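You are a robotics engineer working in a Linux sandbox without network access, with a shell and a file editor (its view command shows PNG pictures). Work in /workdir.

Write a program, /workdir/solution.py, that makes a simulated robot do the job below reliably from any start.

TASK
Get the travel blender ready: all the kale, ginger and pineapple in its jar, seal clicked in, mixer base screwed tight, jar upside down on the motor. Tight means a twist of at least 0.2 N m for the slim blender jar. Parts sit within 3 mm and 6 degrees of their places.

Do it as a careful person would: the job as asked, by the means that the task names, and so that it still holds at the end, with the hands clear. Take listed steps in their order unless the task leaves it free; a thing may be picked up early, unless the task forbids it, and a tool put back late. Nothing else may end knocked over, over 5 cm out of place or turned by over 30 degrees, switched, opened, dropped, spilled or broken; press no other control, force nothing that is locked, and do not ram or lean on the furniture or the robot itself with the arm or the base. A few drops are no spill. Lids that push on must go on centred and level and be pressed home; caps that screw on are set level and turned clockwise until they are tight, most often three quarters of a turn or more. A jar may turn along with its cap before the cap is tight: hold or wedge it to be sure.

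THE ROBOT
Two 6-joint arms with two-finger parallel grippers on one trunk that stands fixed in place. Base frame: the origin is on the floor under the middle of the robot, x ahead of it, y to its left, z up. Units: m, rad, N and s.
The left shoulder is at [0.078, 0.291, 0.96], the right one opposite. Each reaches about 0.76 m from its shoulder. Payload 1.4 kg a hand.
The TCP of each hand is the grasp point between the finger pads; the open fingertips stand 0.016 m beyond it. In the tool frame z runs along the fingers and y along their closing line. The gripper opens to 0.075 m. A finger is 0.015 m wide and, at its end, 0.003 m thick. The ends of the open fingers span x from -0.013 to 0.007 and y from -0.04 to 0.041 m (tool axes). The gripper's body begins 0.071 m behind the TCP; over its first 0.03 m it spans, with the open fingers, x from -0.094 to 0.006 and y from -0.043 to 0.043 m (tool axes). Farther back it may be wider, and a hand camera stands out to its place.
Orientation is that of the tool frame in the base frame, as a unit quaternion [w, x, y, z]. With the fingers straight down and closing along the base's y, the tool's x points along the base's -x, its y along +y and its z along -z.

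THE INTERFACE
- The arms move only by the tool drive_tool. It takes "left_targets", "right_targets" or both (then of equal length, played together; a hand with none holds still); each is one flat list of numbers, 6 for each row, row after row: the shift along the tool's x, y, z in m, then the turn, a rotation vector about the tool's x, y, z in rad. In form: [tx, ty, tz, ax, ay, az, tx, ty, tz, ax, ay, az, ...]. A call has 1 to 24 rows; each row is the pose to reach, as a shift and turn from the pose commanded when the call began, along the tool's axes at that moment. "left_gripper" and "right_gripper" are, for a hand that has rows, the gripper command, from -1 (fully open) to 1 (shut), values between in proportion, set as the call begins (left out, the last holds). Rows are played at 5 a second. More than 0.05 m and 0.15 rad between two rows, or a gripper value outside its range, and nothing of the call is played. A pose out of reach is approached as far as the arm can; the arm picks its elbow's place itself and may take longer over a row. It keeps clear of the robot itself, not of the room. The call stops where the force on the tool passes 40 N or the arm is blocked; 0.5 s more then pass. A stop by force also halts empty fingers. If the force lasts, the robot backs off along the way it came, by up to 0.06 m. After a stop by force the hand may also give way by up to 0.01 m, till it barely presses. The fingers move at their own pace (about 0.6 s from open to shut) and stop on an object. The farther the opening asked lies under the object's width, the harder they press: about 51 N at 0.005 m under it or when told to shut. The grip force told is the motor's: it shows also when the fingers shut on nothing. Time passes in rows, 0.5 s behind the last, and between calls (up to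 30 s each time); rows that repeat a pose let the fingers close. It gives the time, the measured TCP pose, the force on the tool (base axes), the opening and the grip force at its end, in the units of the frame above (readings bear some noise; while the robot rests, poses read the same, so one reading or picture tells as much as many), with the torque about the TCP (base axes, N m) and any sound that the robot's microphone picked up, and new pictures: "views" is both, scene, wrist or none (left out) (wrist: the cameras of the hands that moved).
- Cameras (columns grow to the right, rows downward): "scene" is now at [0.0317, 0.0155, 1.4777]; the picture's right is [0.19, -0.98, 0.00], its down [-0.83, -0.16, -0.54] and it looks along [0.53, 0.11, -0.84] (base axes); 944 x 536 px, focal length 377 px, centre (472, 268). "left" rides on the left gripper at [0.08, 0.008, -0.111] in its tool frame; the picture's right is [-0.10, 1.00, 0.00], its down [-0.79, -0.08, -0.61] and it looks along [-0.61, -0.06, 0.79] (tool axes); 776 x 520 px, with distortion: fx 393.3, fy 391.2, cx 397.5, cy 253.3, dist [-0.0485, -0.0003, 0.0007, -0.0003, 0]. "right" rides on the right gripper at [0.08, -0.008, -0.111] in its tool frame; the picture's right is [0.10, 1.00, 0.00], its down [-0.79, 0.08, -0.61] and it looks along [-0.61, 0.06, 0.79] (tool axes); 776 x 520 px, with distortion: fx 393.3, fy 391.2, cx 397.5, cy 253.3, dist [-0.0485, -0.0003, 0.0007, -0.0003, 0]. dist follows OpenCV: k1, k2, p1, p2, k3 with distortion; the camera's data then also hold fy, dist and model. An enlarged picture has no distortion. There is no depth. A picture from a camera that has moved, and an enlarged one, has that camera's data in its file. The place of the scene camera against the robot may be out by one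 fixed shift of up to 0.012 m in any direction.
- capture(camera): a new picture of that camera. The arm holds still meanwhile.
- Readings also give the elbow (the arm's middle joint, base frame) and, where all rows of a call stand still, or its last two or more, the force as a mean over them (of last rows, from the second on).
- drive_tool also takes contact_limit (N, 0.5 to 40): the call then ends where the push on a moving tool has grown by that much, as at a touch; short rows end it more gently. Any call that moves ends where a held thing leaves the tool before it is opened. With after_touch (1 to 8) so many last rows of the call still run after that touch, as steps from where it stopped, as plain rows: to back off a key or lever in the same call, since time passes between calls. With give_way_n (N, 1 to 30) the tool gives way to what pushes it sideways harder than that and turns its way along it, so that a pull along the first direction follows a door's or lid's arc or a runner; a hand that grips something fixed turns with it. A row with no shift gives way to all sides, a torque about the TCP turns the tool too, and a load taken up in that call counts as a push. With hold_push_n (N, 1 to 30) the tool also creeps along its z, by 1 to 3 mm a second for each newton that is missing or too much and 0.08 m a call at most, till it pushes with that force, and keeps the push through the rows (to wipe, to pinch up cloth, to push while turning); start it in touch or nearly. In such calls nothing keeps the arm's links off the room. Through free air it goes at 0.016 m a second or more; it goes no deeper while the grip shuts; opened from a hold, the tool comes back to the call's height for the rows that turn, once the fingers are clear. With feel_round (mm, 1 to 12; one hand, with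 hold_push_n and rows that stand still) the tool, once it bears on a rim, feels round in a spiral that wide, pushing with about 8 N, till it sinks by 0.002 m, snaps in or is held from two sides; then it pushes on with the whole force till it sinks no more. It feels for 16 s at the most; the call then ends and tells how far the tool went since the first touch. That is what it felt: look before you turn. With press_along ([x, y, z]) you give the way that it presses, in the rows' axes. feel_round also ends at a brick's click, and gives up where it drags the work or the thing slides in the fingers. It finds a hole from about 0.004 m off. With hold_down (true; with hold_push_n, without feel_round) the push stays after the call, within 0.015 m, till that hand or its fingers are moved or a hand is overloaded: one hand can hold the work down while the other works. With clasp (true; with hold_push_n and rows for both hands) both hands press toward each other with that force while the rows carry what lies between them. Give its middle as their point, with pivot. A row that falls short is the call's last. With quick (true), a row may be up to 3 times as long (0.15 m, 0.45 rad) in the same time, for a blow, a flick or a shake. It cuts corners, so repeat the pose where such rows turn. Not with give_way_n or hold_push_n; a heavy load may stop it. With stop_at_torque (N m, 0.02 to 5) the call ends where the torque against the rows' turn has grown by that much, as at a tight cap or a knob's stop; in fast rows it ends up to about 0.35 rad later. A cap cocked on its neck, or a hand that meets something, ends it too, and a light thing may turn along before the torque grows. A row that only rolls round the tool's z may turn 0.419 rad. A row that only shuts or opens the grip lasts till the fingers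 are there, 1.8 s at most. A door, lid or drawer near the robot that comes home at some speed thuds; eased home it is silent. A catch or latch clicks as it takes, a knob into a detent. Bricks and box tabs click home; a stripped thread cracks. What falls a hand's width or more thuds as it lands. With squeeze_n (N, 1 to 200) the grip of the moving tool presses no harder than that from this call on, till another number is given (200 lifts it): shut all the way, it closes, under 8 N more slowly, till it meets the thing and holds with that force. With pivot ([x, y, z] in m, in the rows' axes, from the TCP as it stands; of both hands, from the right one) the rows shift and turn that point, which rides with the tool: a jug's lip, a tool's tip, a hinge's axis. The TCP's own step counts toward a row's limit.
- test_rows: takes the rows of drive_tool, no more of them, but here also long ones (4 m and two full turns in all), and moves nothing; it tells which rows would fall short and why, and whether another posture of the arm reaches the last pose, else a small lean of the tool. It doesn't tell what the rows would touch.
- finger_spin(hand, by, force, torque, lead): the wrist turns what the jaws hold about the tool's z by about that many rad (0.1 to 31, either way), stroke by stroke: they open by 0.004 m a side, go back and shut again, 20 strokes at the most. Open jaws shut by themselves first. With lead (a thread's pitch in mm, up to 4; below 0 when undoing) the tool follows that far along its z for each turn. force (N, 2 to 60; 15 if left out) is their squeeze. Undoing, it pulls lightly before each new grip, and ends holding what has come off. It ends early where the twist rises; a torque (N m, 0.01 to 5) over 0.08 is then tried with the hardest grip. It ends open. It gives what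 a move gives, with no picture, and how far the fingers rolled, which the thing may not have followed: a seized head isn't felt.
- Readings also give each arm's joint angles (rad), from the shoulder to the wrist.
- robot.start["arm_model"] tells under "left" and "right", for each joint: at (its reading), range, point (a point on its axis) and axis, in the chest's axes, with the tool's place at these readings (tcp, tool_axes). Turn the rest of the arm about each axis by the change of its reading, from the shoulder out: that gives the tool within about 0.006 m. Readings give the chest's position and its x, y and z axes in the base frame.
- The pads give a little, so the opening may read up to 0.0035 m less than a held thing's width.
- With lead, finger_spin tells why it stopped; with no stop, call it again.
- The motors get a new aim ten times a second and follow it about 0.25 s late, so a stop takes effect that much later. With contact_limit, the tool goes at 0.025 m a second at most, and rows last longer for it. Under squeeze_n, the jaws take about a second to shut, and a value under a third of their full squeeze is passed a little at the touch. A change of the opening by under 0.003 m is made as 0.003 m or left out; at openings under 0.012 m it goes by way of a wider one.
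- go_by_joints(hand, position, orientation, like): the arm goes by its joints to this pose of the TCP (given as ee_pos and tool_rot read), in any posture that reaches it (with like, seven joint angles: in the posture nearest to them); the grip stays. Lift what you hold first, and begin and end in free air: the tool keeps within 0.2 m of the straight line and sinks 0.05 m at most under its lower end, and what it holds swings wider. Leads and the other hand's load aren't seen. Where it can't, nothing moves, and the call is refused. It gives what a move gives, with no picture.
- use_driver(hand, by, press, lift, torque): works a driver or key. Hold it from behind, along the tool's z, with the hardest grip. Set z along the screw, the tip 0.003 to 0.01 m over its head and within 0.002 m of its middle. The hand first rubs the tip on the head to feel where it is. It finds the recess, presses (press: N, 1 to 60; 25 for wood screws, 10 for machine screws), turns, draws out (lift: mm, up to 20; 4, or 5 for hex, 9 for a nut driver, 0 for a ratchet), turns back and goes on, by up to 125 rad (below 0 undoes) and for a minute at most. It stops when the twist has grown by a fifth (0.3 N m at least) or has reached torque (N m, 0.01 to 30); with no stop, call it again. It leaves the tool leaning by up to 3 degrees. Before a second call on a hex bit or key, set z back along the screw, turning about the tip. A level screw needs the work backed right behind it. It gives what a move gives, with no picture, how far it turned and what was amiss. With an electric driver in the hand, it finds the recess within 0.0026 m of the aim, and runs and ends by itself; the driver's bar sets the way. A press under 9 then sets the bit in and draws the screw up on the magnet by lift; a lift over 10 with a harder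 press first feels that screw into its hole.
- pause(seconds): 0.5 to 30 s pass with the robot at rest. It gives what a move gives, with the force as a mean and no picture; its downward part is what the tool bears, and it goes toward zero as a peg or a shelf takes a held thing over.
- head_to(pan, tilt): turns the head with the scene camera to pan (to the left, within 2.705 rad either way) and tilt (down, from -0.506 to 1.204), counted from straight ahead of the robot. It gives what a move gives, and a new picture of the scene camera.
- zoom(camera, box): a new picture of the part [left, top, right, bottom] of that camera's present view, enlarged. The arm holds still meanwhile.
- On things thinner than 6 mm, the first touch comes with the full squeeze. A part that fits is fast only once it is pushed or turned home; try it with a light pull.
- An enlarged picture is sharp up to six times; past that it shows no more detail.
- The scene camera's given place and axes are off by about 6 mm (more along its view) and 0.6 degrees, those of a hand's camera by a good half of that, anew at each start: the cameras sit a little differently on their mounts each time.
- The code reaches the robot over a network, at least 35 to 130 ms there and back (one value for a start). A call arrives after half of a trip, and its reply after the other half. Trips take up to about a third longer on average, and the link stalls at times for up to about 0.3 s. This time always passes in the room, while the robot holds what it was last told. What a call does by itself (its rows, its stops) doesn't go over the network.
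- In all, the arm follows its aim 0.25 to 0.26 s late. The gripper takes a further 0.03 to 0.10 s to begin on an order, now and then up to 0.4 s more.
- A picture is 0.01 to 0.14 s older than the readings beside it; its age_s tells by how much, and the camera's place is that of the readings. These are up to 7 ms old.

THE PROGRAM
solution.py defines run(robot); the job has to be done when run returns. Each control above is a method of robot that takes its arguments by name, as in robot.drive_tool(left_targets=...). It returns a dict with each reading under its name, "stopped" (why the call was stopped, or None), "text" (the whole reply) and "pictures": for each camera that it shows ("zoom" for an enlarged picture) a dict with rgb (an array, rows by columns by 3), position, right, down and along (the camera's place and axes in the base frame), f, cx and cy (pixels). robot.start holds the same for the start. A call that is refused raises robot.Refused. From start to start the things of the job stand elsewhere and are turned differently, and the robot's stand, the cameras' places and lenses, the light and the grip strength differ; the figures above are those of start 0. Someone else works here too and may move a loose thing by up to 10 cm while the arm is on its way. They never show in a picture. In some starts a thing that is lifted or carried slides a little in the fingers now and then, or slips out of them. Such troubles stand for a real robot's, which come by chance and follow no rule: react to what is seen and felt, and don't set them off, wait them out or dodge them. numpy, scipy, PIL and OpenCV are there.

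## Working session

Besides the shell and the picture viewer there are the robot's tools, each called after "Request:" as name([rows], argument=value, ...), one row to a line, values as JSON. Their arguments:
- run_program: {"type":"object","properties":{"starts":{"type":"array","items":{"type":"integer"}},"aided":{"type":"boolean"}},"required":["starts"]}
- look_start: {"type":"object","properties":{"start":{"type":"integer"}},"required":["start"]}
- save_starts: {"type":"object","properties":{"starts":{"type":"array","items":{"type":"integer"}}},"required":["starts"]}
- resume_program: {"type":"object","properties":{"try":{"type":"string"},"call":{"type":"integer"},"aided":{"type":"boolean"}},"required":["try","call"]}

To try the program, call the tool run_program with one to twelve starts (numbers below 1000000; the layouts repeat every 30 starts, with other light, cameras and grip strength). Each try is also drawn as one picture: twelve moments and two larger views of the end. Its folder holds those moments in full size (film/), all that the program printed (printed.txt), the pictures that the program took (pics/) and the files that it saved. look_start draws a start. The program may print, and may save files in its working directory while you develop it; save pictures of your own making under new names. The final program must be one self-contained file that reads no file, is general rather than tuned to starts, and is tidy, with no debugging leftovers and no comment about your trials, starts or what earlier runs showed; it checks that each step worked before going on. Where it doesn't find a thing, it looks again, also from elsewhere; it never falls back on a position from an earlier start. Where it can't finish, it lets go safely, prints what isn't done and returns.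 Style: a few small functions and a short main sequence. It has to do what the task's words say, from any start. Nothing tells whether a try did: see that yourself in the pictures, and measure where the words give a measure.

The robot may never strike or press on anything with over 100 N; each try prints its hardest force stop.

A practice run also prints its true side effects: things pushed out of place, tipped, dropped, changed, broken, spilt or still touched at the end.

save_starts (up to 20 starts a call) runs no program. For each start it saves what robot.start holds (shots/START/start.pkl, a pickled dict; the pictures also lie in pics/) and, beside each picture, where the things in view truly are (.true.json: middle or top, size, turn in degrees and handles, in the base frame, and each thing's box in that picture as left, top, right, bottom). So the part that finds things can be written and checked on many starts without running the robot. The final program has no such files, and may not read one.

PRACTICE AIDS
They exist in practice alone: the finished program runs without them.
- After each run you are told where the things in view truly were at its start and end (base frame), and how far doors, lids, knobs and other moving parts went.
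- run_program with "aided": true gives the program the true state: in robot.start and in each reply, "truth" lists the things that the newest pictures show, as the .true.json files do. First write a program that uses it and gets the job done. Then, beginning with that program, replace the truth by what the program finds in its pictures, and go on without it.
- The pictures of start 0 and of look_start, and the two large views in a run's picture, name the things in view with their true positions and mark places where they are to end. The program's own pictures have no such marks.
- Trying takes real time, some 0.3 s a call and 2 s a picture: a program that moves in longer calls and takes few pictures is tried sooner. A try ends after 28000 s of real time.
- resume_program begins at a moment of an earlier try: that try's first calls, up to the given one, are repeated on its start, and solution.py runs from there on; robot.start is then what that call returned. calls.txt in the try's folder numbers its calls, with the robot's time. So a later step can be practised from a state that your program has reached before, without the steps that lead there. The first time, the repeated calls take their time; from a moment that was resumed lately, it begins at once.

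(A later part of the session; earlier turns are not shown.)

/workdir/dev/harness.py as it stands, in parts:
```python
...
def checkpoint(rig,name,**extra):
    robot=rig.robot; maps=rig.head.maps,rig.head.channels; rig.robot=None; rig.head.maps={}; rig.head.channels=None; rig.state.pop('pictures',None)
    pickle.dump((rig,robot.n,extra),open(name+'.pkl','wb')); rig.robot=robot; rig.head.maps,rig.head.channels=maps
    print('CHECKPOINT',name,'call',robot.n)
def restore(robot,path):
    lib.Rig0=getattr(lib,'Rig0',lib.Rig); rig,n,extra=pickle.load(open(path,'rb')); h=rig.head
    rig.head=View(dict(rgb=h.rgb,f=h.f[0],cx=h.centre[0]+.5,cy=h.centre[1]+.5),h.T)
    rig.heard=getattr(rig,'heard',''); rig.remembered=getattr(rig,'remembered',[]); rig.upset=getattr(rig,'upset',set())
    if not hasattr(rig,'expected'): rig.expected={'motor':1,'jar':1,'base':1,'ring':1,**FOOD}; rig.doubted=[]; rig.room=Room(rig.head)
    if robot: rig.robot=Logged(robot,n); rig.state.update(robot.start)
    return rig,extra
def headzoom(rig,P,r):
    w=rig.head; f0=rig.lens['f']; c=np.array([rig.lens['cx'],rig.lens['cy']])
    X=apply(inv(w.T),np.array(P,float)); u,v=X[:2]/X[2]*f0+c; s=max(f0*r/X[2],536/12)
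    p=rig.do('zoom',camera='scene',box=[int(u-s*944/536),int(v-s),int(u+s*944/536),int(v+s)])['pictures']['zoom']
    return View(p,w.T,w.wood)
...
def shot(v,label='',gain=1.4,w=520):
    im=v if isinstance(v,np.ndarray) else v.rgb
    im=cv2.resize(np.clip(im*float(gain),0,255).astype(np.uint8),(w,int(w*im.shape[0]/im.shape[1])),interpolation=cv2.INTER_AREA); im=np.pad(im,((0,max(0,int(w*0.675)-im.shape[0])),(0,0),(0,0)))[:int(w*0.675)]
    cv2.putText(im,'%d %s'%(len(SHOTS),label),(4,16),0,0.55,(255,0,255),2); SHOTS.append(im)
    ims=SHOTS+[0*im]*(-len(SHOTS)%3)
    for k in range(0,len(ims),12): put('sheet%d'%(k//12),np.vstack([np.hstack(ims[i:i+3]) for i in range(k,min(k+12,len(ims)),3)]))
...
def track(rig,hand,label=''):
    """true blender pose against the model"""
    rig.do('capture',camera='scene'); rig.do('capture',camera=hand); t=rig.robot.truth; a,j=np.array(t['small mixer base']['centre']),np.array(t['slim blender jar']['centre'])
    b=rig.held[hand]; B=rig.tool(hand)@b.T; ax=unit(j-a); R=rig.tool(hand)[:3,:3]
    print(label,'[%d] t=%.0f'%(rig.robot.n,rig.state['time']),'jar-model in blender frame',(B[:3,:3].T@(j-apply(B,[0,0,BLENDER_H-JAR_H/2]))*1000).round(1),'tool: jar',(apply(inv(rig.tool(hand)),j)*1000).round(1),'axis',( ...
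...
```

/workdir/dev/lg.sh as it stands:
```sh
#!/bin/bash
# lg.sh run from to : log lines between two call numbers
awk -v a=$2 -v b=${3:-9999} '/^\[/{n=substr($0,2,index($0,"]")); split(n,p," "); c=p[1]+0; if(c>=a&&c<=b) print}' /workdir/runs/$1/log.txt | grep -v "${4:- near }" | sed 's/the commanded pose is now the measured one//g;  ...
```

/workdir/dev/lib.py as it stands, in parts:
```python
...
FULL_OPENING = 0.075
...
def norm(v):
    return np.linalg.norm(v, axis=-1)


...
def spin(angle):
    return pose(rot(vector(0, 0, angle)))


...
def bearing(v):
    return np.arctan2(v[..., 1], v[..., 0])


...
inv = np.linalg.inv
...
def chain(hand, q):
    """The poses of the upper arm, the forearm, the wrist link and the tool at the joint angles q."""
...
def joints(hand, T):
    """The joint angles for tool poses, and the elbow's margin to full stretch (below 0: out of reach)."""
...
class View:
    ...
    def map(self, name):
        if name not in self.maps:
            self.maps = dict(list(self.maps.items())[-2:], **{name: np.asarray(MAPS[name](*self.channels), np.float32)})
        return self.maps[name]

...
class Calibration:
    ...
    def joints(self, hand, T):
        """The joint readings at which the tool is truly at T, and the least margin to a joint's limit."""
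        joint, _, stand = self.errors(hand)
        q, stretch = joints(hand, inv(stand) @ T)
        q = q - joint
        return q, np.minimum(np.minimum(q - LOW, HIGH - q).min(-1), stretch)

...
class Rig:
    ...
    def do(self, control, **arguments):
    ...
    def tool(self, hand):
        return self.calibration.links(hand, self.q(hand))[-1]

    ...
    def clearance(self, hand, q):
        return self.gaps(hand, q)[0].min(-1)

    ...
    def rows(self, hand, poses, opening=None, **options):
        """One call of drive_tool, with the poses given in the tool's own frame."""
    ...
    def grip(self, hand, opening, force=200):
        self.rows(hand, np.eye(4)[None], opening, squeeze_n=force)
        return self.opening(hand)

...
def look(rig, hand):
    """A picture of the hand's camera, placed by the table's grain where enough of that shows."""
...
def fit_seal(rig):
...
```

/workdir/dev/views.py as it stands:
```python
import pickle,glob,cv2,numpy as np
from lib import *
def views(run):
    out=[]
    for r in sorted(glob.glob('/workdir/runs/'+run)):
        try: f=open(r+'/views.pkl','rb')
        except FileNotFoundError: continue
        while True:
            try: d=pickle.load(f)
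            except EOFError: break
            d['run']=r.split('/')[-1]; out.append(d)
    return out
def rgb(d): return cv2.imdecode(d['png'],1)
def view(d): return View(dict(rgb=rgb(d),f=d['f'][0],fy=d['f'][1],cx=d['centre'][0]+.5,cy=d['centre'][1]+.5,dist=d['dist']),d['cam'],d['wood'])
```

```bash
cd /workdir/dev && grep -n "CHECKP" ../runs/060_start{312,313,332,335,315}/log.txt; for r in 312 313; do echo == $r; n=$(grep "CHECKPOINT fit_seal" ../runs/060_start$r/log.txt | awk '{print $NF}'); m=$(grep "CHECKPOINT screw_base" ../runs/060_start$r/log.txt | awk '{print $NF}'); ./lg.sh 060_start$r $n $m; done
```

```text
../runs/060_start312/log.txt:3:[ 50  86s]  CHECKPOINT cal call 50
../runs/060_start312/log.txt:113:[224 312s]  CHECKPOINT fill_jar call 224
../runs/060_start312/log.txt:181:[314 423s]  CHECKPOINT fit_seal call 314
../runs/060_start312/log.txt:233:[387 527s]  CHECKPOINT screw_base call 387
../runs/060_start312/log.txt:277:[439 595s]  CHECKPOINT mount call 439
../runs/060_start313/log.txt:3:[ 50  86s]  CHECKPOINT cal call 50
../runs/060_start313/log.txt:114:[216 308s]  CHECKPOINT fill_jar call 216
../runs/060_start313/log.txt:162:[287 393s]  CHECKPOINT fit_seal call 287
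../runs/060_start313/log.txt:215:[357 496s]  CHECKPOINT screw_base call 357
../runs/060_start313/log.txt:259:[414 567s]  CHECKPOINT mount call 414
../runs/060_start332/log.txt:3:[ 50  85s]  CHECKPOINT cal call 50
../runs/060_start332/log.txt:113:[205 293s]  CHECKPOINT fill_jar call 205
../runs/060_start332/log.txt:161:[280 385s]  CHECKPOINT fit_seal call 280
../runs/060_start332/log.txt:311:[480 682s]  CHECKPOINT screw_base call 480
../runs/060_start332/log.txt:361:[543 766s]  CHECKPOINT mount call 543
../runs/060_start335/log.txt:3:[ 50  88s]  CHECKPOINT cal call 50
../runs/060_start335/log.txt:113:[207 304s]  CHECKPOINT fill_jar call 207
../runs/060_start335/log.txt:179:[310 440s]  CHECKPOINT fit_seal call 310
../runs/060_start315/log.txt:3:[ 50  83s]  CHECKPOINT cal call 50
../runs/060_start315/log.txt:131:[250 346s]  CHECKPOINT fill_jar call 250
../runs/060_start315/log.txt:216:[393 530s]  CHECKPOINT fit_seal call 393
../runs/060_start315/log.txt:278:[502 691s]  CHECKPOINT screw_base call 502
../runs/060_start315/log.txt:323:[558 767s]  CHECKPOINT mount call 558
== 312
[314 423s] CHECKPOINT fit_seal call 314
[314 423s] free_hands 
[316 429s] survey 
[321 429s] fit jar 0.35 moved [ 0. 0. 0. -0. 0.1 0. ] err [ 2. 0. -3.]
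[321 429s] things plate@[ 0.646 -0.088 0.74 ] rail@[ 0.652 -0.098 0.74 ] rail@[ 0.639 -0.078 0.74 ] motor@[0.548 0.067 0.74 ] jar@[0.331 0.109 0.748] base@[ 0.512 -0.155 
[321 429s] screw_base 
[321 429s] plan screw the base on 0.71
[321 429s] fetch left base@[ 0.512 -0.155 0.74 ] T[0. 0. 0.008] z[0. 0. 1.] 
[321 429s] plan take the base 1.00
[321 429s] take right base@[ 0.512 -0.155 0.74 ] T[ 0.512 -0.155 0.766] z[-0. 0. -1.] 
[321 429s] grasp right base@[ 0.512 -0.155 0.74 ] T[ 0.512 -0.155 0.766] z[-0. 0. -1.] 
[325 439s] fit base 0.92 moved [ 0. 0. 0. -0.1 0. 0. ] err [-0. 0. 1.]
[325 439s] close_on right base@[ 0.512 -0.155 0.74 ] T[ 0.512 -0.155 0.766] z[-0. 0. -1.] 
[331 446s] closed base [-0.2 -0.5 -0.3] [-1.3 0.4 -1.1] 0.0592 tilt 0.00
[333 448s] in hand base err [-0. 0. 1.] open 0.0592 30.4
[333 448s] hand_over right T[0. 0. 0.008] z[0. 0. 1.] 
[333 448s] offer right T[0. 0. 0.008] z[0. 0. 1.] 
[333 448s] plan hand the base over 0.77
[336 453s] fit 0.48 [-0.4 -0.7 -0.1 -0.9 -0.6 1.2]
[336 453s] fit 0.45 [ 0.1 0.9 -0.2 -0.7 -0.4 1.1]
[336 453s] fit 0.11 [ 0.4 -17.1 0.1 -10. -1. 32.3]
[336 453s] hold base [0.52 0.65 0.63 0.27]
[336 453s] hold moved 1.6 before err [ 0. 1. -1.] after err [ 1. 2. -0.]
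[341 459s] fit 0.44 [-0.3 0.2 0. -0.1 0.1 0.1]
[341 459s] fit 0.44 [-0.3 0.4 0. -0.1 0.1 0.1]
[341 459s] fit 0.42 [ 0.3 0.7 -0.1 0.2 0. 0.1]
[341 459s] hold base [0.68 0.71 0.71 0.67]
[341 459s] hold moved 0.0 before err [ 1. 2. -0.] after err [ 1. 2. -0.]
[342 461s] close_on left base@[0.302 0.038 1.049] T[0.302 0.03 1.048] z[ 0.02 -1. -0.08] 
[346 465s] closed base [-0.2 0.2 -0.1] [-0.6 -0.1 -0.3] 0.0594 tilt 0.00
[347 465s] in hand base err [ 1. 2. -0.] open 0.0592 29.9
[351 471s] in hand base err [ 2. 2. -1.] open 0.0594 30.2
[351 471s] grasp right jar@[0.331 0.109 0.748] T[0.333 0.103 0.851] z[-0.28 0.96 -0.06] 
[355 479s] fit jar 0.22 moved [ 0. 0. 0. -1.8 -1. 0. ] err [ 1. -1. -3.]
[355 479s] close_on right jar@[0.33 0.108 0.748] T[0.331 0.102 0.851] z[-0.28 0.96 -0.06] 
[360 485s] closed jar [-0.3 0.2 -0.6] [-1.2 0. -0.7] 0.058 tilt -0.01
[361 488s] seat left T[0.329 0.108 0.925] z[ 0. -0. -1.] 
[363 488s] fit 0.67 [ 0.4 -1.2 0.2 0.3 0.5 1.7]
[363 488s] fit 0.67 [ 0.2 -2.4 0.2 1. 0.5 1.4]
[363 488s] fit 0.63 [-0.1 -3.8 -0.1 2.5 0.3 -0. ]
[363 488s] hold base [0.67 0.72 0.72 0.71]
[363 488s] hold moved 1.8 before err [0. 0. 0.] after err [ 1. 1. -1.]
[371 501s] seat [-1.236 1.532 6.66 ]
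[372 505s] stroke 1.594050695042908 None
[379 515s] [379] drive_tool {'stop_at_torque': 0.35} -> stopped in row 6 (left hand): the torque grew by the amount asked; 
[379 517s] stroke 0.2830164887968095 
[380 518s] twist [-0.37, -0.16, 0.24] [0.51, 0.14, -0.19]
[381 519s] twist [-0.46, 0.13, 0.61] [0.57, -0.04, -0.54]
[384 525s] leave right 
[385 525s] in hand blender err [-1. -1. -3.] open 0.058 37.1
[387 527s] CHECKPOINT screw_base call 387
[387 527s] free_hands 
== 313
[287 393s] CHECKPOINT fit_seal call 287
[287 393s] free_hands 
[289 398s] survey 
[294 398s] fit jar 0.41 moved [ 0. 0. 0. -0. 0.2 0. ] err [ 2. -3. 4.]
[294 398s] things plate@[ 0.494 -0.541 0.74 ] rail@[ 0.499 -0.552 0.74 ] rail@[ 0.489 -0.53 0.74 ] motor@[ 0.53 -0.244 0.74 ] jar@[0.303 0.145 0.743] base@[ 0.33 -0.388 0
[294 398s] screw_base 
[294 398s] plan screw the base on 0.35
[294 398s] fetch left base@[ 0.33 -0.388 0.74 ] T[0. 0. 0.008] z[0. 0. 1.] 
[294 398s] plan take the base 1.00
[294 398s] take right base@[ 0.33 -0.388 0.74 ] T[ 0.33 -0.388 0.768] z[ 0. -0.01 -1. ] 
[294 398s] grasp right base@[ 0.33 -0.388 0.74 ] T[ 0.33 -0.388 0.768] z[ 0. -0.01 -1. ] 
[298 409s] fit base 0.87 moved [0. 0. 0. 0.1 0.6 0. ] err [-2. 2. 1.]
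[298 409s] close_on right base@[ 0.331 -0.388 0.74 ] T[ 0.331 -0.387 0.768] z[ 0. -0.01 -1. ] 
[302 414s] closed base [ 0.3 0.4 -0.6] [1.3 0.2 0.1] 0.0592 tilt 0.00
[304 415s] in hand base err [-2. 2. 1.] open 0.0592 30.6
[304 415s] hand_over right T[0. 0. 0.008] z[0. 0. 1.] 
[304 415s] offer right T[0. 0. 0.008] z[0. 0. 1.] 
[304 415s] plan hand the base over 0.59
[308 423s] fit 0.52 [-0.2 1.5 0. 1.7 0.1 0.1]
[308 423s] fit 0.46 [ 0.2 1.8 -0.1 1.4 -0.7 0.2]
[308 423s] fit 0.43 [ 0.1 1.5 0.1 1.7 -1. 0. ]
[308 423s] hold base [0.44 0.64 0.53 0.47]
[308 423s] hold moved 1.7 before err [ 1. -3. -2.] after err [ 1. -3. -3.]
[313 429s] fit 0.39 [ 0.7 -1.7 -0.3 -1.4 -1.6 0.8]
[313 429s] fit 0.38 [ 0.8 -0.8 -0.3 -1.1 -1.6 0.5]
[313 429s] fit 0.37 [-0.1 -0.3 0.1 -0.3 -0.7 0.3]
[313 429s] hold base [0.55 0.55 0.55 0.5 ]
[313 429s] hold moved 0.0 before err [ 1. -4. -3.] after err [ 1. -4. -3.]
[314 432s] close_on left base@[0.436 0.006 0.958] T[ 0.435 -0.002 0.959] z[-0.05 -1. 0.02] 
[317 435s] closed base [0.6 0. 0.3] [ 0.9 -0.1 0.6] 0.0592 tilt 0.00
[318 435s] in hand base err [ 1. -4. -2.] open 0.0592 30.4
[322 441s] in hand base err [ 1. -3. -1.] open 0.0592 29.5
[322 441s] grasp right jar@[0.303 0.145 0.743] T[0.303 0.139 0.838] z[-0.02 0.99 -0.11] 
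[326 449s] fit jar 0.26 moved [ 0. 0. 0. -1.7 0.2 0. ] err [ 0. -2. 4.]
[326 449s] close_on right jar@[0.301 0.145 0.743] T[0.301 0.139 0.838] z[-0.02 0.99 -0.11] 
[330 454s] closed jar [-0.8 0.2 -0.5] [-0.1 0.7 -1.1] 0.0592 tilt -0.02
[331 458s] seat left T[0.301 0.145 0.92 ] z[ 0. -0. -1.] 
[333 458s] fit 0.54 [ 0.3 2.4 -0.1 -0.8 -0.8 -1.6]
[333 458s] fit 0.53 [ 0.1 0.1 -0.3 0.4 -0.8 -2. ]
[333 458s] fit 0.44 [ 0.2 -1.9 -0.1 2.4 -0.8 -3.1]
[333 458s] hold base [0.41 0.61 0.61 0.52]
[333 458s] hold moved 2.1 before err [ 4. -0. -2.] after err [ 4. -1. 0.]
[341 470s] seat [ 1.383 -0.29 1.51 ]
[342 470s] [342] drive_tool {'stop_at_torque': 0.35, 'hold_push_n': 4} -> stopped in row 19 (left hand): the torque grew by the amount asked; 
[342 474s] stroke 1.3004325025595929 
[349 483s] [349] drive_tool {'stop_at_torque': 0.35} -> stopped in row 12 (left hand): the torque grew by the amount asked; 
[349 486s] stroke 0.761055048074156 
[350 487s] twist [-0.31, 0.03, 0.27] [0.47, -0.06, -0.28]
[351 488s] twist [-0.73, 0.12, 0.74] [1.03, -0.18, -0.65]
[354 493s] leave right 
[355 493s] in hand blender err [2. 0. 3.] open 0.0592 38.8
[357 496s] CHECKPOINT screw_base call 357
[357 496s] free_hands 
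```

```bash
cd /workdir/runs; ls 060_start312; for d in 058_* 060_*; do echo "== $d: $(awk '/ screw_base *$/{f=1} /CHECKPOINT screw_base/{f=0} f' $d/log.txt | grep -E 'seat \[|stroke|twist' | sed -E 's/^\[ *[0-9]+ +[0-9]+s\] *//; s/stroke ([0-9.-]{4})[0-9]* None/\1/; s/stroke ([0-9.-]{4})[0-9]* stopped.*/\1!/; s/  +/ /g; s/twist//' | tr '\n' ' ' | cut -c1-330)"; done
```

```text
cal.pkl
calls.txt
crops0.png
crops1.png
crops2.png
fill_jar.pkl
film
film.png
fit_seal.pkl
log.txt
mount.pkl
pics
printed.txt
screw_base.pkl
solution.py
views.pkl
== 058_start300: seat [ 0.091 -0.319 2.196] 1.59 1.59 1.59 1.55! 0.08!  [0.15, 0.05, 0.39] [-0.19, -0.06, -0.37]  [0.04, 0.17, 0.65] [-0.02, -0.15, -0.58] 
== 058_start301: seat [-0.844 -0.128 11.388] seat [-1.266 0.28 10.771] seat [ 0.868 -0.583 11.408] seat [-0.835 -0.724 2.228] 1.57 1.58 1.58 1.50! 0.06!  [0.08, -0.08, 0.2] [-0.06, 0.1, -0.15]  [0.01, 0.08, 0.47] [-0.05, -0.13, -0.39]  [-0.07, 0.15, 0.59] [-0.02, -0.19, -0.49] 
== 058_start302: seat [-0.243 1.5 3.401] 1.59 1.58 1.58 1.48! 0.06!  [-0.11, 0.15, 0.33] [0.0, -0.13, -0.28]  [-0.2, 0.12, 0.59] [0.04, -0.07, -0.49] 
== 058_start303: seat [-1.017 -1.129 1.927] 1.59 1.58 1.59 1.58 1.40! 0.03!  [0.08, 0.01, 0.36] [-0.03, 0.0, -0.31]  [0.04, 0.05, 0.57] [-0.05, -0.11, -0.55] 
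== 058_start304: seat [-0.197 0.928 3.65 ] 1.59 1.58 1.59 1.46! 0.06!  [0.03, 0.23, 0.42] [-0.07, -0.12, -0.35]  [0.11, 0.2, 0.62] [-0.07, -0.04, -0.52] 
== 058_start305: 
== 058_start306: seat [-1.555 0.815 5.069] 1.59 1.58 1.59 1.59 1.53! 0.03!  [-0.1, 0.03, 0.28] [0.15, 0.01, -0.27]  [-0.1, 0.08, 0.54] [0.13, -0.13, -0.48] 
== 058_start307: seat [0.809 0.736 2.903] 1.58 1.58 1.59 1.58 0.31!  [0.0, 0.07, 0.3] [0.01, 0.0, -0.23]  [0.03, 0.19, 0.54] [-0.02, -0.15, -0.46] 
== 058_start308: seat [-1.314 0.029 2.061] 1.58 1.58 1.59 1.56 0.00!  [-0.03, -0.05, 0.3] [-0.01, 0.09, -0.27]  [0.02, -0.02, 0.65] [-0.18, 0.06, -0.59] 
== 058_start314: seat [1.027 0.338 3.684] 1.59 1.59 1.59 1.53! 0.01!  [-0.07, 0.07, 0.35] [0.01, 0.04, -0.28]  [0.03, 0.11, 0.59] [-0.08, -0.14, -0.51] 
== 060_start309: seat [-1.672 -0.958 6.642] 1.58 1.58 1.58 1.57 1.33! 0.00!  [0.06, -0.05, 0.36] [-0.11, 0.02, -0.27]  [0.04, 0.01, 0.64] [-0.14, 0.01, -0.55] 
== 060_start310: seat [-0.041 2.393 5.299] 1.58 1.58 1.59 1.59 1.53! 0.00!  [-0.15, 0.17, 0.47] [0.07, -0.09, -0.44]  [-0.12, 0.16, 0.75] [0.03, -0.1, -0.68] 
== 060_start311: seat [-0.602 0.307 1.272] 1.58 1.58 1.58 1.59 1.53! 0.03!  [0.03, -0.01, 0.36] [-0.14, 0.07, -0.27]  [0.04, 0.06, 0.6] [-0.13, -0.05, -0.56] 
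== 060_start312: seat [-1.236 1.532 6.66 ] 1.59 0.28!  [-0.37, -0.16, 0.24] [0.51, 0.14, -0.19]  [-0.46, 0.13, 0.61] [0.57, -0.04, -0.54] 
== 060_start313: seat [ 1.383 -0.29 1.51 ] 1.30! 0.76!  [-0.31, 0.03, 0.27] [0.47, -0.06, -0.28]  [-0.73, 0.12, 0.74] [1.03, -0.18, -0.65] 
== 060_start315: seat [ 0.327 -0.408 14.874] seat [-1.686 -0.27 6.787] 1.59 1.59 1.58 1.56 0.26!  [0.02, -0.05, 0.25] [-0.02, 0.1, -0.23]  [0.09, -0.06, 0.46] [-0.09, 0.07, -0.36]  [-0.04, -0.01, 0.56] [-0.01, 0.07, -0.54] 
== 060_start332: seat [-0.142 -0.513 13.593] seat [ 0.687 0.264 11.607] seat [-0.81 0.301 12.446] seat [-0.391 0.09 11.643] seat [ 0.296 -0.213 14.083] seat [ 0.956 0.536 13.164] seat [1.217 0.157 4.515] 1.59 1.59 1.59 1.58 1.31! 0.02!  [-0.06, -0.03, 0.29] [0.04, 0.0, -0.26]  [-0.01, 0.09, 0.56] [-0.09, -0.12, -0.51] 
== 060_start335: seat [ 0.24 -1.219 13.646] seat [-0.14 -1.15 16.49] seat [ 0.525 -1.664 14.005] seat [ 0.183 -1.492 14.927] 
== 060_start336: seat [-0.369 -0.316 10.915] seat [0.62 0.145 4.033] 1.59 1.58 1.59 1.58 1.48! 0.05!  [-0.1, 0.03, 0.38] [0.09, -0.03, -0.35]  [0.0, 0.17, 0.78] [-0.02, -0.12, -0.7] 
== 060_start338: seat [-1.797 1.214 2.969] 1.58 1.58 1.59 1.50! 0.05!  [-0.08, 0.05, 0.44] [0.07, -0.05, -0.39]  [-0.06, 0.04, 0.74] [0.05, 0.0, -0.64] 
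```

```bash
cd /workdir/dev; W=150 ./lg.sh 060_start335 345 400 ' fit [0-9]\| near '; echo; W=150 ./lg.sh 060_start332 310 366 ' fit [0-9]\| near '
```

```text
[348 496s] fit jar 0.20 moved [ 0. 0. 0. -4.5 1.4 0. ] err [-3. -1. -1.]
[348 496s] close_on right jar@[0.407 0.184 0.75 ] T[0.402 0.18 0.849] z[ 0.73 0.67 -0.13] 
[351 501s] closed jar [ 0.5 0.2 -0.1] [-0. 0.6 -0.8] 0.0592 tilt 0.00
[352 505s] seat left T[0.406 0.185 0.926] z[ 0. -0. -1.] 
[354 505s] hold base [0.21 0.69 0.69 0.68]
[354 505s] hold moved 4.7 before err [ 0. 2. -0.] after err [ 2. -1. -2.]
[362 518s] seat [ 0.24 -1.219 13.646]
[365 519s] hold base [0.51 0.67 0.67 0.65]
[365 519s] hold moved 4.4 before err [ 3. 0. -4.] after err [ 2. -1. -1.]
[370 527s] seat [-0.14 -1.15 16.49]
[373 528s] hold base [0.29 0.69 0.69 0.7 ]
[373 528s] hold moved 4.3 before err [ 1. -3. -5.] after err [ 2. -1. -1.]
[378 538s] seat [ 0.525 -1.664 14.005]
[381 539s] hold base [0.56 0.67 0.66 0.67]
[381 539s] hold moved 1.5 before err [ 3. -1. -3.] after err [ 3. -1. -1.]
[387 548s] seat [ 0.183 -1.492 14.927]
[388 548s] ! seat call 388 the base did not go home
[388 548s] Trying again, since the base did not go home.
[388 548s] free_hands 
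[389 550s] put_down left 
[391 550s] hold base [0.35 0.68 0.69 0.68]
[391 550s] hold moved 3.3 before err [ 2. -1. -5.] after err [ 2. -1. -2.]
[391 550s] plan put the base down 1.00
[391 550s] set_down left T[0.252 0.111 0.772] z[-0.11 0.09 -0.99] 
[392 550s] [392] drive_tool {} -> stopped in row 13 (left hand): the force on the tool passed its limit at 52 N (the readings are from after the stop)
[392 555s] ! set_down call 392 the left arm was stopped: stopped in row 13 (left hand): the force on the tool passed its limit at 52 N (the readings a
[392 555s] Trying again, since the left arm was stopped: stopped in row 13 (left hand): the force on the tool passed its limit at 52 N (the readings a
[392 555s] free_hands 
[393 555s] [393] pause {'seconds': 1} -> None stops so far: 1, the hardest at 52 N
[393 556s] put_down left 
[395 556s] hold base [0.23 0.52 0.5 0.4 ]
[395 556s] hold moved 5.8 before err [ 1. -3. -3.] after err [ 4. 1. -4.]
[395 556s] plan put the base down 1.00
[395 556s] set_down left T[0.234 0.127 0.775] z[-0.05 0.07 -1. ] 
[396 556s] [396] drive_tool {} -> None left hand out of reach, approached as far as the arm can: row 17 (row 17: the arm would meet the other arm; sho
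[397 563s] [397] drive_tool {'hold_push_n': 4, 'press_along': [-0.0698137562158948, 0.06432788873973531, 0.9954837829785657]} -> None stops so far: 1,
[398 566s] [398] drive_tool {'hold_push_n': 4, 'press_along': [-0.06983752416580723, 0.06432086750832028, 0.9954825695216204]} -> None stops so far: 1
[399 569s] [399] drive_tool {'hold_push_n': 4, 'press_along': [-0.07097935516759099, 0.06417164468717254, 0.995411438129046]} -> None stops so far: 1,
[400 572s] [400] drive_tool {'hold_push_n': 4, 'press_along': [-0.07126715589683298, 0.06387783462129269, 0.995409772271938]} -> None stops so far: 1,

[311 426s] closed base [-0. -0.4 0. ] [-0.7 -0.3 -0. ] 0.0595 tilt -0.00
[312 426s] in hand base err [ 0. 1. -1.] open 0.0595 29.9
[316 433s] in hand base err [-1. 1. -1.] open 0.0595 30.6
[316 433s] grasp right jar@[0.325 0.225 0.75 ] T[0.326 0.219 0.855] z[-0.17 0.99 -0.02] 
[320 442s] fit jar 0.23 moved [ 0. 0. 0. -2. -1.1 0. ] err [ 0. -1. -1.]
[320 442s] close_on right jar@[0.323 0.224 0.75 ] T[0.324 0.218 0.855] z[-0.17 0.99 -0.02] 
[323 446s] closed jar [ 0.5 -0.2 -0.5] [ 0.6 0.3 -0.6] 0.0595 tilt 0.01
[324 450s] seat left T[0.324 0.225 0.927] z[ 0. -0. -1.] 
[326 450s] hold base [0.6 0.73 0.74 0.75]
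[326 450s] hold moved 1.6 before err [ 2. 1. -2.] after err [ 1. -0. -2.]
[331 460s] seat [-0.142 -0.513 13.593]
[334 460s] hold base [0.66 0.71 0.69 0.7 ]
[334 460s] hold moved 1.2 before err [ 1. 1. -2.] after err [ 1. 1. -2.]
[337 468s] seat [ 0.687 0.264 11.607]
[340 469s] hold base [0.68 0.7 0.7 0.68]
[340 469s] hold moved 0.0 before err [ 2. 1. -2.] after err [ 2. 1. -2.]
[346 480s] seat [-0.81 0.301 12.446]
[349 480s] hold base [0.59 0.68 0.65 0.66]
[349 480s] hold moved 1.1 before err [ 1. -0. -2.] after err [ 2. 1. -2.]
[356 492s] seat [-0.391 0.09 11.643]
[357 492s] ! seat call 357 the base did not go home
[357 492s] Trying again, since the base did not go home.
[357 492s] free_hands 
[358 494s] put_down left 
[360 494s] hold base [0.64 0.66 0.67 0.65]
[360 494s] hold moved 0.0 before err [ 2. 2. -2.] after err [ 2. 2. -2.]
[360 494s] plan put the base down 0.97
[360 494s] set_down left T[0.259 0.099 0.772] z[-0.03 -0.02 -1. ] 
[361 494s] [361] drive_tool {} -> None left hand out of reach, approached as far as the arm can: row 13 (row 13: the arm would meet the other arm; sho
[362 499s] [362] drive_tool {'hold_push_n': 4, 'press_along': [-0.0492787430112522, -0.0008487314397969975, 0.9987847040990234]} -> None left hand out
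[362 500s] set down [-73.755 -15.692 141.376]
[362 500s] leave left 
[363 500s] in hand base err [ 1. 1. -1.] open 0.0592 27.8
[364 500s] [364] drive_tool {'squeeze_n': 200, 'left_gripper': -1.0} -> None heard: thud
[365 502s] put_down right 
[365 502s] leave right 
[366 502s] in hand jar err [-1. -1. -2.] open 0.0595 35.6
```

```bash
cd /workdir/dev; cat > q1.py <<'E'
from views import *
import sys
for run in sys.argv[1:]:
    L=[d for d in views(run) if d['label']=='hold' and d['kind']=='base']
    print(run)
    for d in L[-12:]:
        if d['truth']:
            print(d['n'],[(t['name'][-10:],t['centre'],t['tilt']) for t in d['truth'] if 'jar' in t['name'] or 'mixer' in t['name']],sorted(round(t['centre'][2],3) for t in d['truth'] if any(k in t['name'] for k in('kale','nub','pine'))))
E
PYTHONPATH=.:$PYTHONPATH python3 q1.py 060_start335 060_start332 | uniq; sed -n 1,30p p3_outlines.py | cut -c1-220
```

```text
060_start335
354 [('mixer base', [0.415, 0.178, 0.961], 176), ('lender jar', [0.416, 0.183, 0.83], 180)] [0.768, 0.79, 0.792, 0.813, 0.815, 0.835, 0.836]
365 [('mixer base', [0.41, 0.181, 0.936], 180), ('lender jar', [0.416, 0.182, 0.83], 180)] [0.768, 0.79, 0.792, 0.813, 0.814, 0.835, 0.836]
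373 [('mixer base', [0.412, 0.183, 0.936], 175), ('lender jar', [0.417, 0.182, 0.83], 180)] [0.768, 0.79, 0.792, 0.813, 0.814, 0.835, 0.836]
381 [('mixer base', [0.412, 0.183, 0.933], 177), ('lender jar', [0.417, 0.182, 0.83], 180)] [0.768, 0.79, 0.792, 0.813, 0.814, 0.835, 0.836]
391 [('mixer base', [0.414, 0.179, 0.936], 178), ('lender jar', [0.417, 0.182, 0.829], 180)] [0.768, 0.79, 0.792, 0.813, 0.814, 0.835, 0.836]
395 [('mixer base', [0.41, 0.236, 0.833], 172), ('lender jar', [0.418, 0.176, 0.83], 178)] [0.769, 0.79, 0.793, 0.814, 0.815, 0.835, 0.837]
060_start332
360 [('mixer base', [0.324, 0.224, 0.935], 176), ('lender jar', [0.328, 0.229, 0.83], 179)] [0.768, 0.785, 0.791, 0.811, 0.812, 0.831]
390 [('mixer base', [0.33, 0.022, 1.023], 91), ('lender jar', [0.327, 0.229, 0.829], 180)] [0.767, 0.767, 0.785, 0.791, 0.81, 0.811, 0.83]
394 [('mixer base', [0.33, 0.021, 1.023], 91), ('lender jar', [0.327, 0.229, 0.829], 180)] [0.767, 0.767, 0.785, 0.791, 0.81, 0.811, 0.83]
418 [('mixer base', [0.331, 0.226, 0.959], 178), ('lender jar', [0.329, 0.229, 0.83], 179)] [0.768, 0.768, 0.785, 0.791, 0.811, 0.812, 0.831]
425 [('mixer base', [0.326, 0.226, 0.937], 179), ('lender jar', [0.329, 0.229, 0.83], 179)] [0.768, 0.768, 0.785, 0.791, 0.811, 0.812, 0.831]
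432 [('mixer base', [0.327, 0.227, 0.937], 178), ('lender jar', [0.329, 0.23, 0.83], 179)] [0.768, 0.768, 0.785, 0.791, 0.811, 0.812, 0.831]
# ---------------------------------------------------------------- finding things by their outlines


def lathe(*profile):
    """Points on circles about z, each given as radius and height."""
    angles = np.linspace(0, 2 * np.pi, 48, endpoint=False)
    return np.concatenate([vector(r * np.cos(angles), r * np.sin(angles), z) for r, z in profile])


def block(x, y, z, rounding=0.0005, at=(0, 0, 0)):
    """Points on a box with rounded edges that stands on the given point."""
    ways = unit(np.mgrid[-5:6:2, -5:6:2, -5:6:2].reshape(3, -1).T)
    return np.sign(ways) * (vector(x, y, z) / 2 - rounding) + ways * rounding + [0, 0, z / 2] + at


BITE, BOARD = 0.023, 0.012
REST, PLATE, RAIL_LENGTH, RAIL_WIDTH, RAILS = 0.015, 0.004, 0.07, 0.008, (-0.012, 0.012)
RING_R, RING_HOLE, RING_H = 0.0266, 0.0209, 0.004
BASE_R, BASE_H, BASE_FLOOR, BLADE_H = 0.03, 0.036, 0.018, 0.029
JAR_R, JAR_H, NECK_R, NECK_H = 0.03, 0.155, 0.0265, 0.018
MOTOR_R, MOTOR_H, WELL_DEPTH = 0.048, 0.102, 0.02
BLENDER_H = JAR_H + BASE_FLOOR + RING_H
JAR, MOUTH = lathe((JAR_R - 0.002, 0), (JAR_R, 0.003), (JAR_R, JAR_H - NECK_H), (NECK_R, JAR_H)), lathe((NECK_R, JAR_H))

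# Each thing is a list of convex parts: points on it, the map in which it stands out, and its weight (below 0: a hole).
SHAPES = {
    "kale": [(block(0.024, 0.024, 0.024, 0.009), "green", 1)],
    "ginger": [(block(0.022, 0.021, 0.022, 0.009), name, weight) for name, weight in (("tan edge", 1), ("tan", 0.5))],
    "pineapple": [(block(BITE, BITE, BITE, 0.0025), "yellow", 1)],
    "ring": [(lathe((RING_R, 0), (RING_R, RING_H)), "orange", 1), (lathe((RING_HOLE - 0.001, RING_H / 2)), "orange", -0.5)],
```

```bash
cd /workdir/dev; cat > q2.py <<'E'
from views import *
import sys,glob,os,gc
for run in sorted(map(os.path.basename,glob.glob('../runs/058_*')+glob.glob('../runs/060_*'))):
    V=views(run); L=[d for d in V if d['kind']=='blender' and d['truth']]
    out=[]
    for d in L:
        t={('j' if 'jar' in t['name'] else 'b'):t for t in d['truth'] if 'jar' in t['name'] or 'mixer' in t['name']}
        if len(t)==2: out.append('%d d=%s %.1f tilt %s/%s'%(d['n'],(np.subtract(t['b']['centre'],t['j']['centre'])*1000).round(),1000*norm(np.subtract(t['b']['centre'],t['j']['centre'])),t['b']['tilt'],t['j']['tilt']))
    print(run,' | '.join(list(dict.fromkeys(out))[:2])); del V,L; gc.collect()
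E
PYTHONPATH=.:$PYTHONPATH python3 q2.py; tail -5 ../runs/060_start312/printed.txt | cut -c1-300; sed -n '371,382p' ../runs/060_start312/calls.txt | cut -c1-200
```

```text
058_start300 404 d=[ 0. -2. 82.] 82.0 tilt 179/179 | 416 d=[ 0.  0. 82.] 82.0 tilt 180/180
058_start301 429 d=[-1.  0. 82.] 82.0 tilt 180/180 | 441 d=[ 0.  0. 82.] 82.0 tilt 180/180
058_start302 473 d=[ 0. -2. 82.] 82.0 tilt 179/179 | 485 d=[ 0.  0. 82.] 82.0 tilt 180/180
058_start303 450 d=[ 1.  0. 82.] 82.0 tilt 180/180 | 462 d=[ 0.  0. 82.] 82.0 tilt 180/180
058_start304 414 d=[ 0.  0. 81.] 81.0 tilt 180/180 | 426 d=[ 0.  0. 82.] 82.0 tilt 180/180
058_start305 
058_start306 543 d=[-1. -1. 82.] 82.0 tilt 179/179 | 555 d=[ 0.  0. 82.] 82.0 tilt 180/180
058_start307 484 d=[ 0.  0. 81.] 81.0 tilt 180/180 | 496 d=[ 0.  0. 82.] 82.0 tilt 180/180
058_start308 471 d=[ 0.  1. 82.] 82.0 tilt 179/179 | 483 d=[ 0.  0. 82.] 82.0 tilt 180/180
058_start314 422 d=[ 0.  0. 81.] 81.0 tilt 180/180 | 436 d=[ 0.  0. 82.] 82.0 tilt 180/180
060_start309 418 d=[ 1.  1. 82.] 82.0 tilt 179/179 | 427 d=[ 0.  0. 82.] 82.0 tilt 180/180
060_start310 391 d=[ 0. -1. 82.] 82.0 tilt 179/179 | 400 d=[ 0.  0. 82.] 82.0 tilt 180/180
060_start311 430 d=[ 0.  0. 81.] 81.0 tilt 180/180 | 439 d=[ 0.  0. 82.] 82.0 tilt 180/180
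060_start312 385 d=[-3.  1. 85.] 85.1 tilt 178/178 | 394 d=[ 0.  0. 85.] 85.0 tilt 180/180
060_start313 355 d=[-2.  3. 84.] 84.1 tilt 178/178 | 365 d=[ 0.  0. 85.] 85.0 tilt 180/180
060_start315 500 d=[ 1.  1. 82.] 82.0 tilt 179/179 | 510 d=[ 0.  0. 82.] 82.0 tilt 180/180
060_start332 478 d=[ 0.  0. 82.] 82.0 tilt 179/179 | 487 d=[ 0.  0. 82.] 82.0 tilt 180/180
060_start335 
060_start336 447 d=[-1. -2. 82.] 82.0 tilt 178/178 | 456 d=[ 0.  0. 82.] 82.0 tilt 180/180
060_start338 434 d=[ 0. -1. 82.] 82.0 tilt 180/180 | 443 d=[ 0.  0. 82.] 82.0 tilt 180/180
  ! close_on call 243 the fingers did not close on the ring
cpu 105 rss 372 MB
371 500.7 s drive_tool
372 505.3 s drive_tool
373 507.1 s drive_tool
374 508.1 s drive_tool
375 511.9 s drive_tool
376 512.9 s drive_tool
377 513.6 s drive_tool
378 515.0 s drive_tool
379 516.7 s drive_tool
380 517.9 s drive_tool
381 519.1 s drive_tool
382 520.0 s drive_tool
```

```bash
cd /workdir/dev; cat > ../solution.py <<'E'
import sys; sys.path.insert(0,'/workdir/dev')
from harness import *
def show(rig,label,pic=True):
    p=rig.do('capture',camera='right')['pictures']['right']; t=rig.robot.truth; b,j=t['small mixer base'],t['slim blender jar']; s=rig.state
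    print(label,'d',(np.subtract(b['centre'],j['centre'])*1000).round(),'tilt',b['tilt'],j['tilt'],'yaw',b['yaw'],j['yaw'],'F',s['left_force'],s['right_force'],'M',s['left_wrist_torque'],s['right_wrist_torque'])
    if pic: shot(p['rgb'],label)
def run(robot):
    rig,_=restore(robot,'/workdir/runs/060_start312/fit_seal.pkl')
    show(rig,'seated'); shot(headzoom(rig,rig.tool('left')[:3,3],0.05),'head')
    for k in range(4):
        before=rig.tool('left'); hand='left'
        q = rig.calibration.joints(hand, before @ spin(np.linspace(0, 0.4, 6)[1:]))[0]
        r=rig.rows(hand, inv(chain(hand, rig.q(hand))[-1]) @ chain(hand, q)[-1], stop_at_torque=0.35,hold_push_n=4)
        show(rig,'turn%d'%k,k in(1,3))
    shot(headzoom(rig,rig.tool('left')[:3,3],0.05),'head')
    rig.grip('left',FULL_OPENING); show(rig,'open')
    print(rig.robot.truth['small mixer base'])
E
```

```text
(no output)
```

Request:
resume_program(try="060_start312", call=371, aided=true)

```text
start 312: the program ran to its end; ended at 510 s after 13 calls; force stops 0; side effects: tb jar is still touched; picture: runs/061_start312/film.png
truly, at the start (base frame, m): small mixer base middle [0.505, -0.16, 0.758], turned -91.0 degrees; pineapple cube middle [0.263, 0.31, 0.752], turned -163.0 degrees; pineapple cube middle [0.525, 0.199, 0.752], turned 106.0 degrees; pineapple cube middle [0.361, -0.112, 0.752], turned -158.0 degrees; ginger nub middle [0.403, 0.263, 0.751], turned -6.0 degrees; kale wad middle [0.351, -0.027, 0.752], turned -142.0 degrees; kale wad middle [0.448, 0.211, 0.752], turned 169.0 degrees; kale wad middle [0.42, -0.048, 0.752], turned 155.0 degrees; seal ring middle [0.647, -0.087, 0.757], turned -56.0 degrees; slim blender jar middle [0.679, 0.013, 0.817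], turned 141.0 degrees; small chopping board middle [0.339, 0.148, 0.746], turned -45.0 degrees; ginger shot pack middle [0.244, 0.407, 0.758], turned 43.0 degrees; travel blender motor middle [0.548, 0.067, 0.791], turned -45.0 degrees
truly, at the end (base frame, m): small mixer base middle [0.329, 0.112, 0.915], turned -161.0 degrees; pineapple cube middle [0.34, 0.122, 0.768], turned 139.0 degrees; pineapple cube middle [0.327, 0.122, 0.834], turned 123.0 degrees; pineapple cube middle [0.339, 0.107, 0.791], turned -118.0 degrees; ginger nub middle [0.324, 0.103, 0.767], turned -40.0 degrees; kale wad middle [0.344, 0.111, 0.814], turned -92.0 degrees; kale wad middle [0.317, 0.118, 0.79], turned -115.0 degrees; kale wad middle [0.319, 0.105, 0.813], turned 27.0 degrees; seal ring middle [0.329, 0.112, 0.913], turned 168.0 degrees; slim blender jar middle [0.329, 0.113, 0.83], turned 106.0 degrees; small chopping board middle [0.339, 0.148, 0.746], turned -45.0 degrees; travel blender motor middle [0.548, 0.067, 0.791], turned -45.0 degrees; ginger shot pack middle [0.244, 0.407, 0.758], turned 43.0 degrees; green mailer right inner wall middle [0.094, 0.311, 0.741], turned to 0.0 degrees (shut 90.0, open 0.0); green mailer right wall top middle [0.075, 0.33, 0.741], turned to 0.0 degrees (shut 90.0, open 0.0); drying rest middle [0.648, -0.089, 0.747], turned -56.0 degrees
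truly, parts that move: green mailer back wall turns from 90 (shut) to 0 (open) degrees: -0 at the start, -0 to -0 on the way, -0 at the end; green mailer lid turns from 90 (shut) to 0 (open) degrees: -0 at the start, -0 to -0 on the way, -0 at the end; green mailer tuck flap turns from 90 (shut) to 0 (open) degrees: 0 at the start, 0 to 0 on the way, 0 at the end; green mailer right inner wall turns from 90 (shut) to 0 (open) degrees: 0 at the start, 0 to 0 on the way, 0 at the end; green mailer right wall top turns from 90 (shut) to 0 (open) degrees: 0 at the start, 0 to 0 on the way, 0 at the end
seated d [ 0. -1. 87.] tilt 178 180 yaw -70.0 106.0 F [2.0, 0.0, 4.9] [0.2, -0.7, -0.1] M [-0.08, -0.02, 0.01] [0.1, -0.03, -0.03]
turn0 d [-1. -2. 86.] tilt 179 179 yaw -92.0 106.0 F [-1.4, 2.4, 2.7] [0.7, -2.0, 0.4] M [-0.17, -0.12, 0.08] [0.11, 0.03, -0.01]
turn1 d [ 0. -2. 85.] tilt 179 179 yaw -116.0 106.0 F [4.4, -1.7, 5.3] [-1.0, 0.0, 0.3] M [0.09, 0.2, 0.09] [-0.36, -0.37, -0.06]
turn2 d [ 0. -2. 85.] tilt 179 179 yaw -138.0 106.0 F [2.6, -0.8, 1.7] [-0.9, 0.5, -0.4] M [0.07, 0.11, 0.07] [-0.18, -0.15, -0.06]
turn3 d [ 0. -1. 85.] tilt 179 179 yaw -161.0 106.0 F [1.7, -1.3, 6.3] [-0.1, -0.3, 0.9] M [0.04, 0.24, 0.05] [-0.29, -0.22, -0.02]
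open d [ 0. -1. 85.] tilt 179 179 yaw -161.0 106.0 F [-0.1, -0.8, 0.6] [-0.5, -0.1, 0.1] M [0.01, -0.01, -0.05] [-0.03, 0.0, -0.03]
{'name': 'small mixer base', 'centre': [0.329, 0.112, 0.915], 'size': [0.06, 0.06, 0.036], 'yaw': -161.0, 'tilt': 179, 'foot_top_z': [0.896, 0.934]}
```

View /workdir/runs/061_start312/sheet0.png

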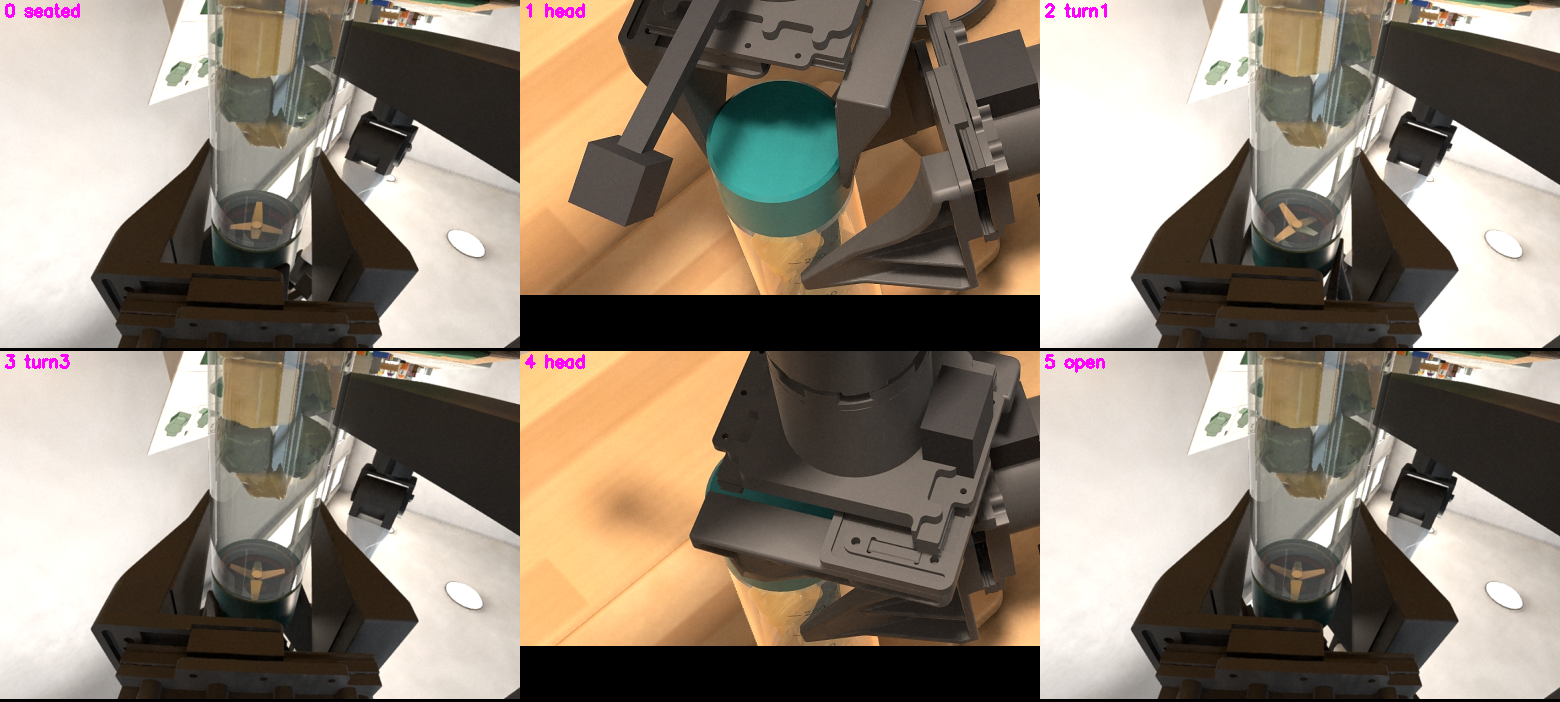

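```bash
cd /workdir/dev; cat > ../solution.py <<'E'
import sys; sys.path.insert(0,'/workdir/dev')
from harness import *
def show(rig,label,pic=True):
    p=rig.do('capture',camera='right')['pictures']['right']; t=rig.robot.truth; b,j=t['small mixer base'],t['slim blender jar']; s=rig.state
    print(label,'d',(np.subtract(b['centre'],j['centre'])*1000).round(),'tilt',b['tilt'],j['tilt'],'yaw',b['yaw'],j['yaw'],'F',s['left_force'],s['right_force'],'M',s['left_wrist_torque'],s['right_wrist_torque'],'gap %.3f'%rig.clearance('left',rig.q('left')), 'tool yaw %.0f'%np.degrees(bearing(rig.tool('left')[:3,0])))
    if pic: shot(p['rgb'],label)
def turn(rig,a,lim):
    before=rig.tool('left'); hand='left'
    q = rig.calibration.joints(hand, before @ spin(np.linspace(0, a, 6)[1:]))[0]
    r=rig.rows(hand, inv(chain(hand, rig.q(hand))[-1]) @ chain(hand, q)[-1], stop_at_torque=lim)
def run(robot):
    rig,_=restore(robot,'/workdir/runs/060_start312/fit_seal.pkl'); rig.things=[]
    show(rig,'regripped'); shot(headzoom(rig,rig.tool('left')[:3,3],0.1),'head')
    for k in range(4):
        turn(rig,0.25,0.5); show(rig,'turn%d'%k,k in(3,))
    shot(headzoom(rig,rig.tool('left')[:3,3],0.1),'head'); shot(look(rig,'left'),'left')
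    for k in range(2):
        turn(rig,-0.3,0.8); show(rig,'back%d'%k,k in(1,))
E
```

```text
(no output)
```

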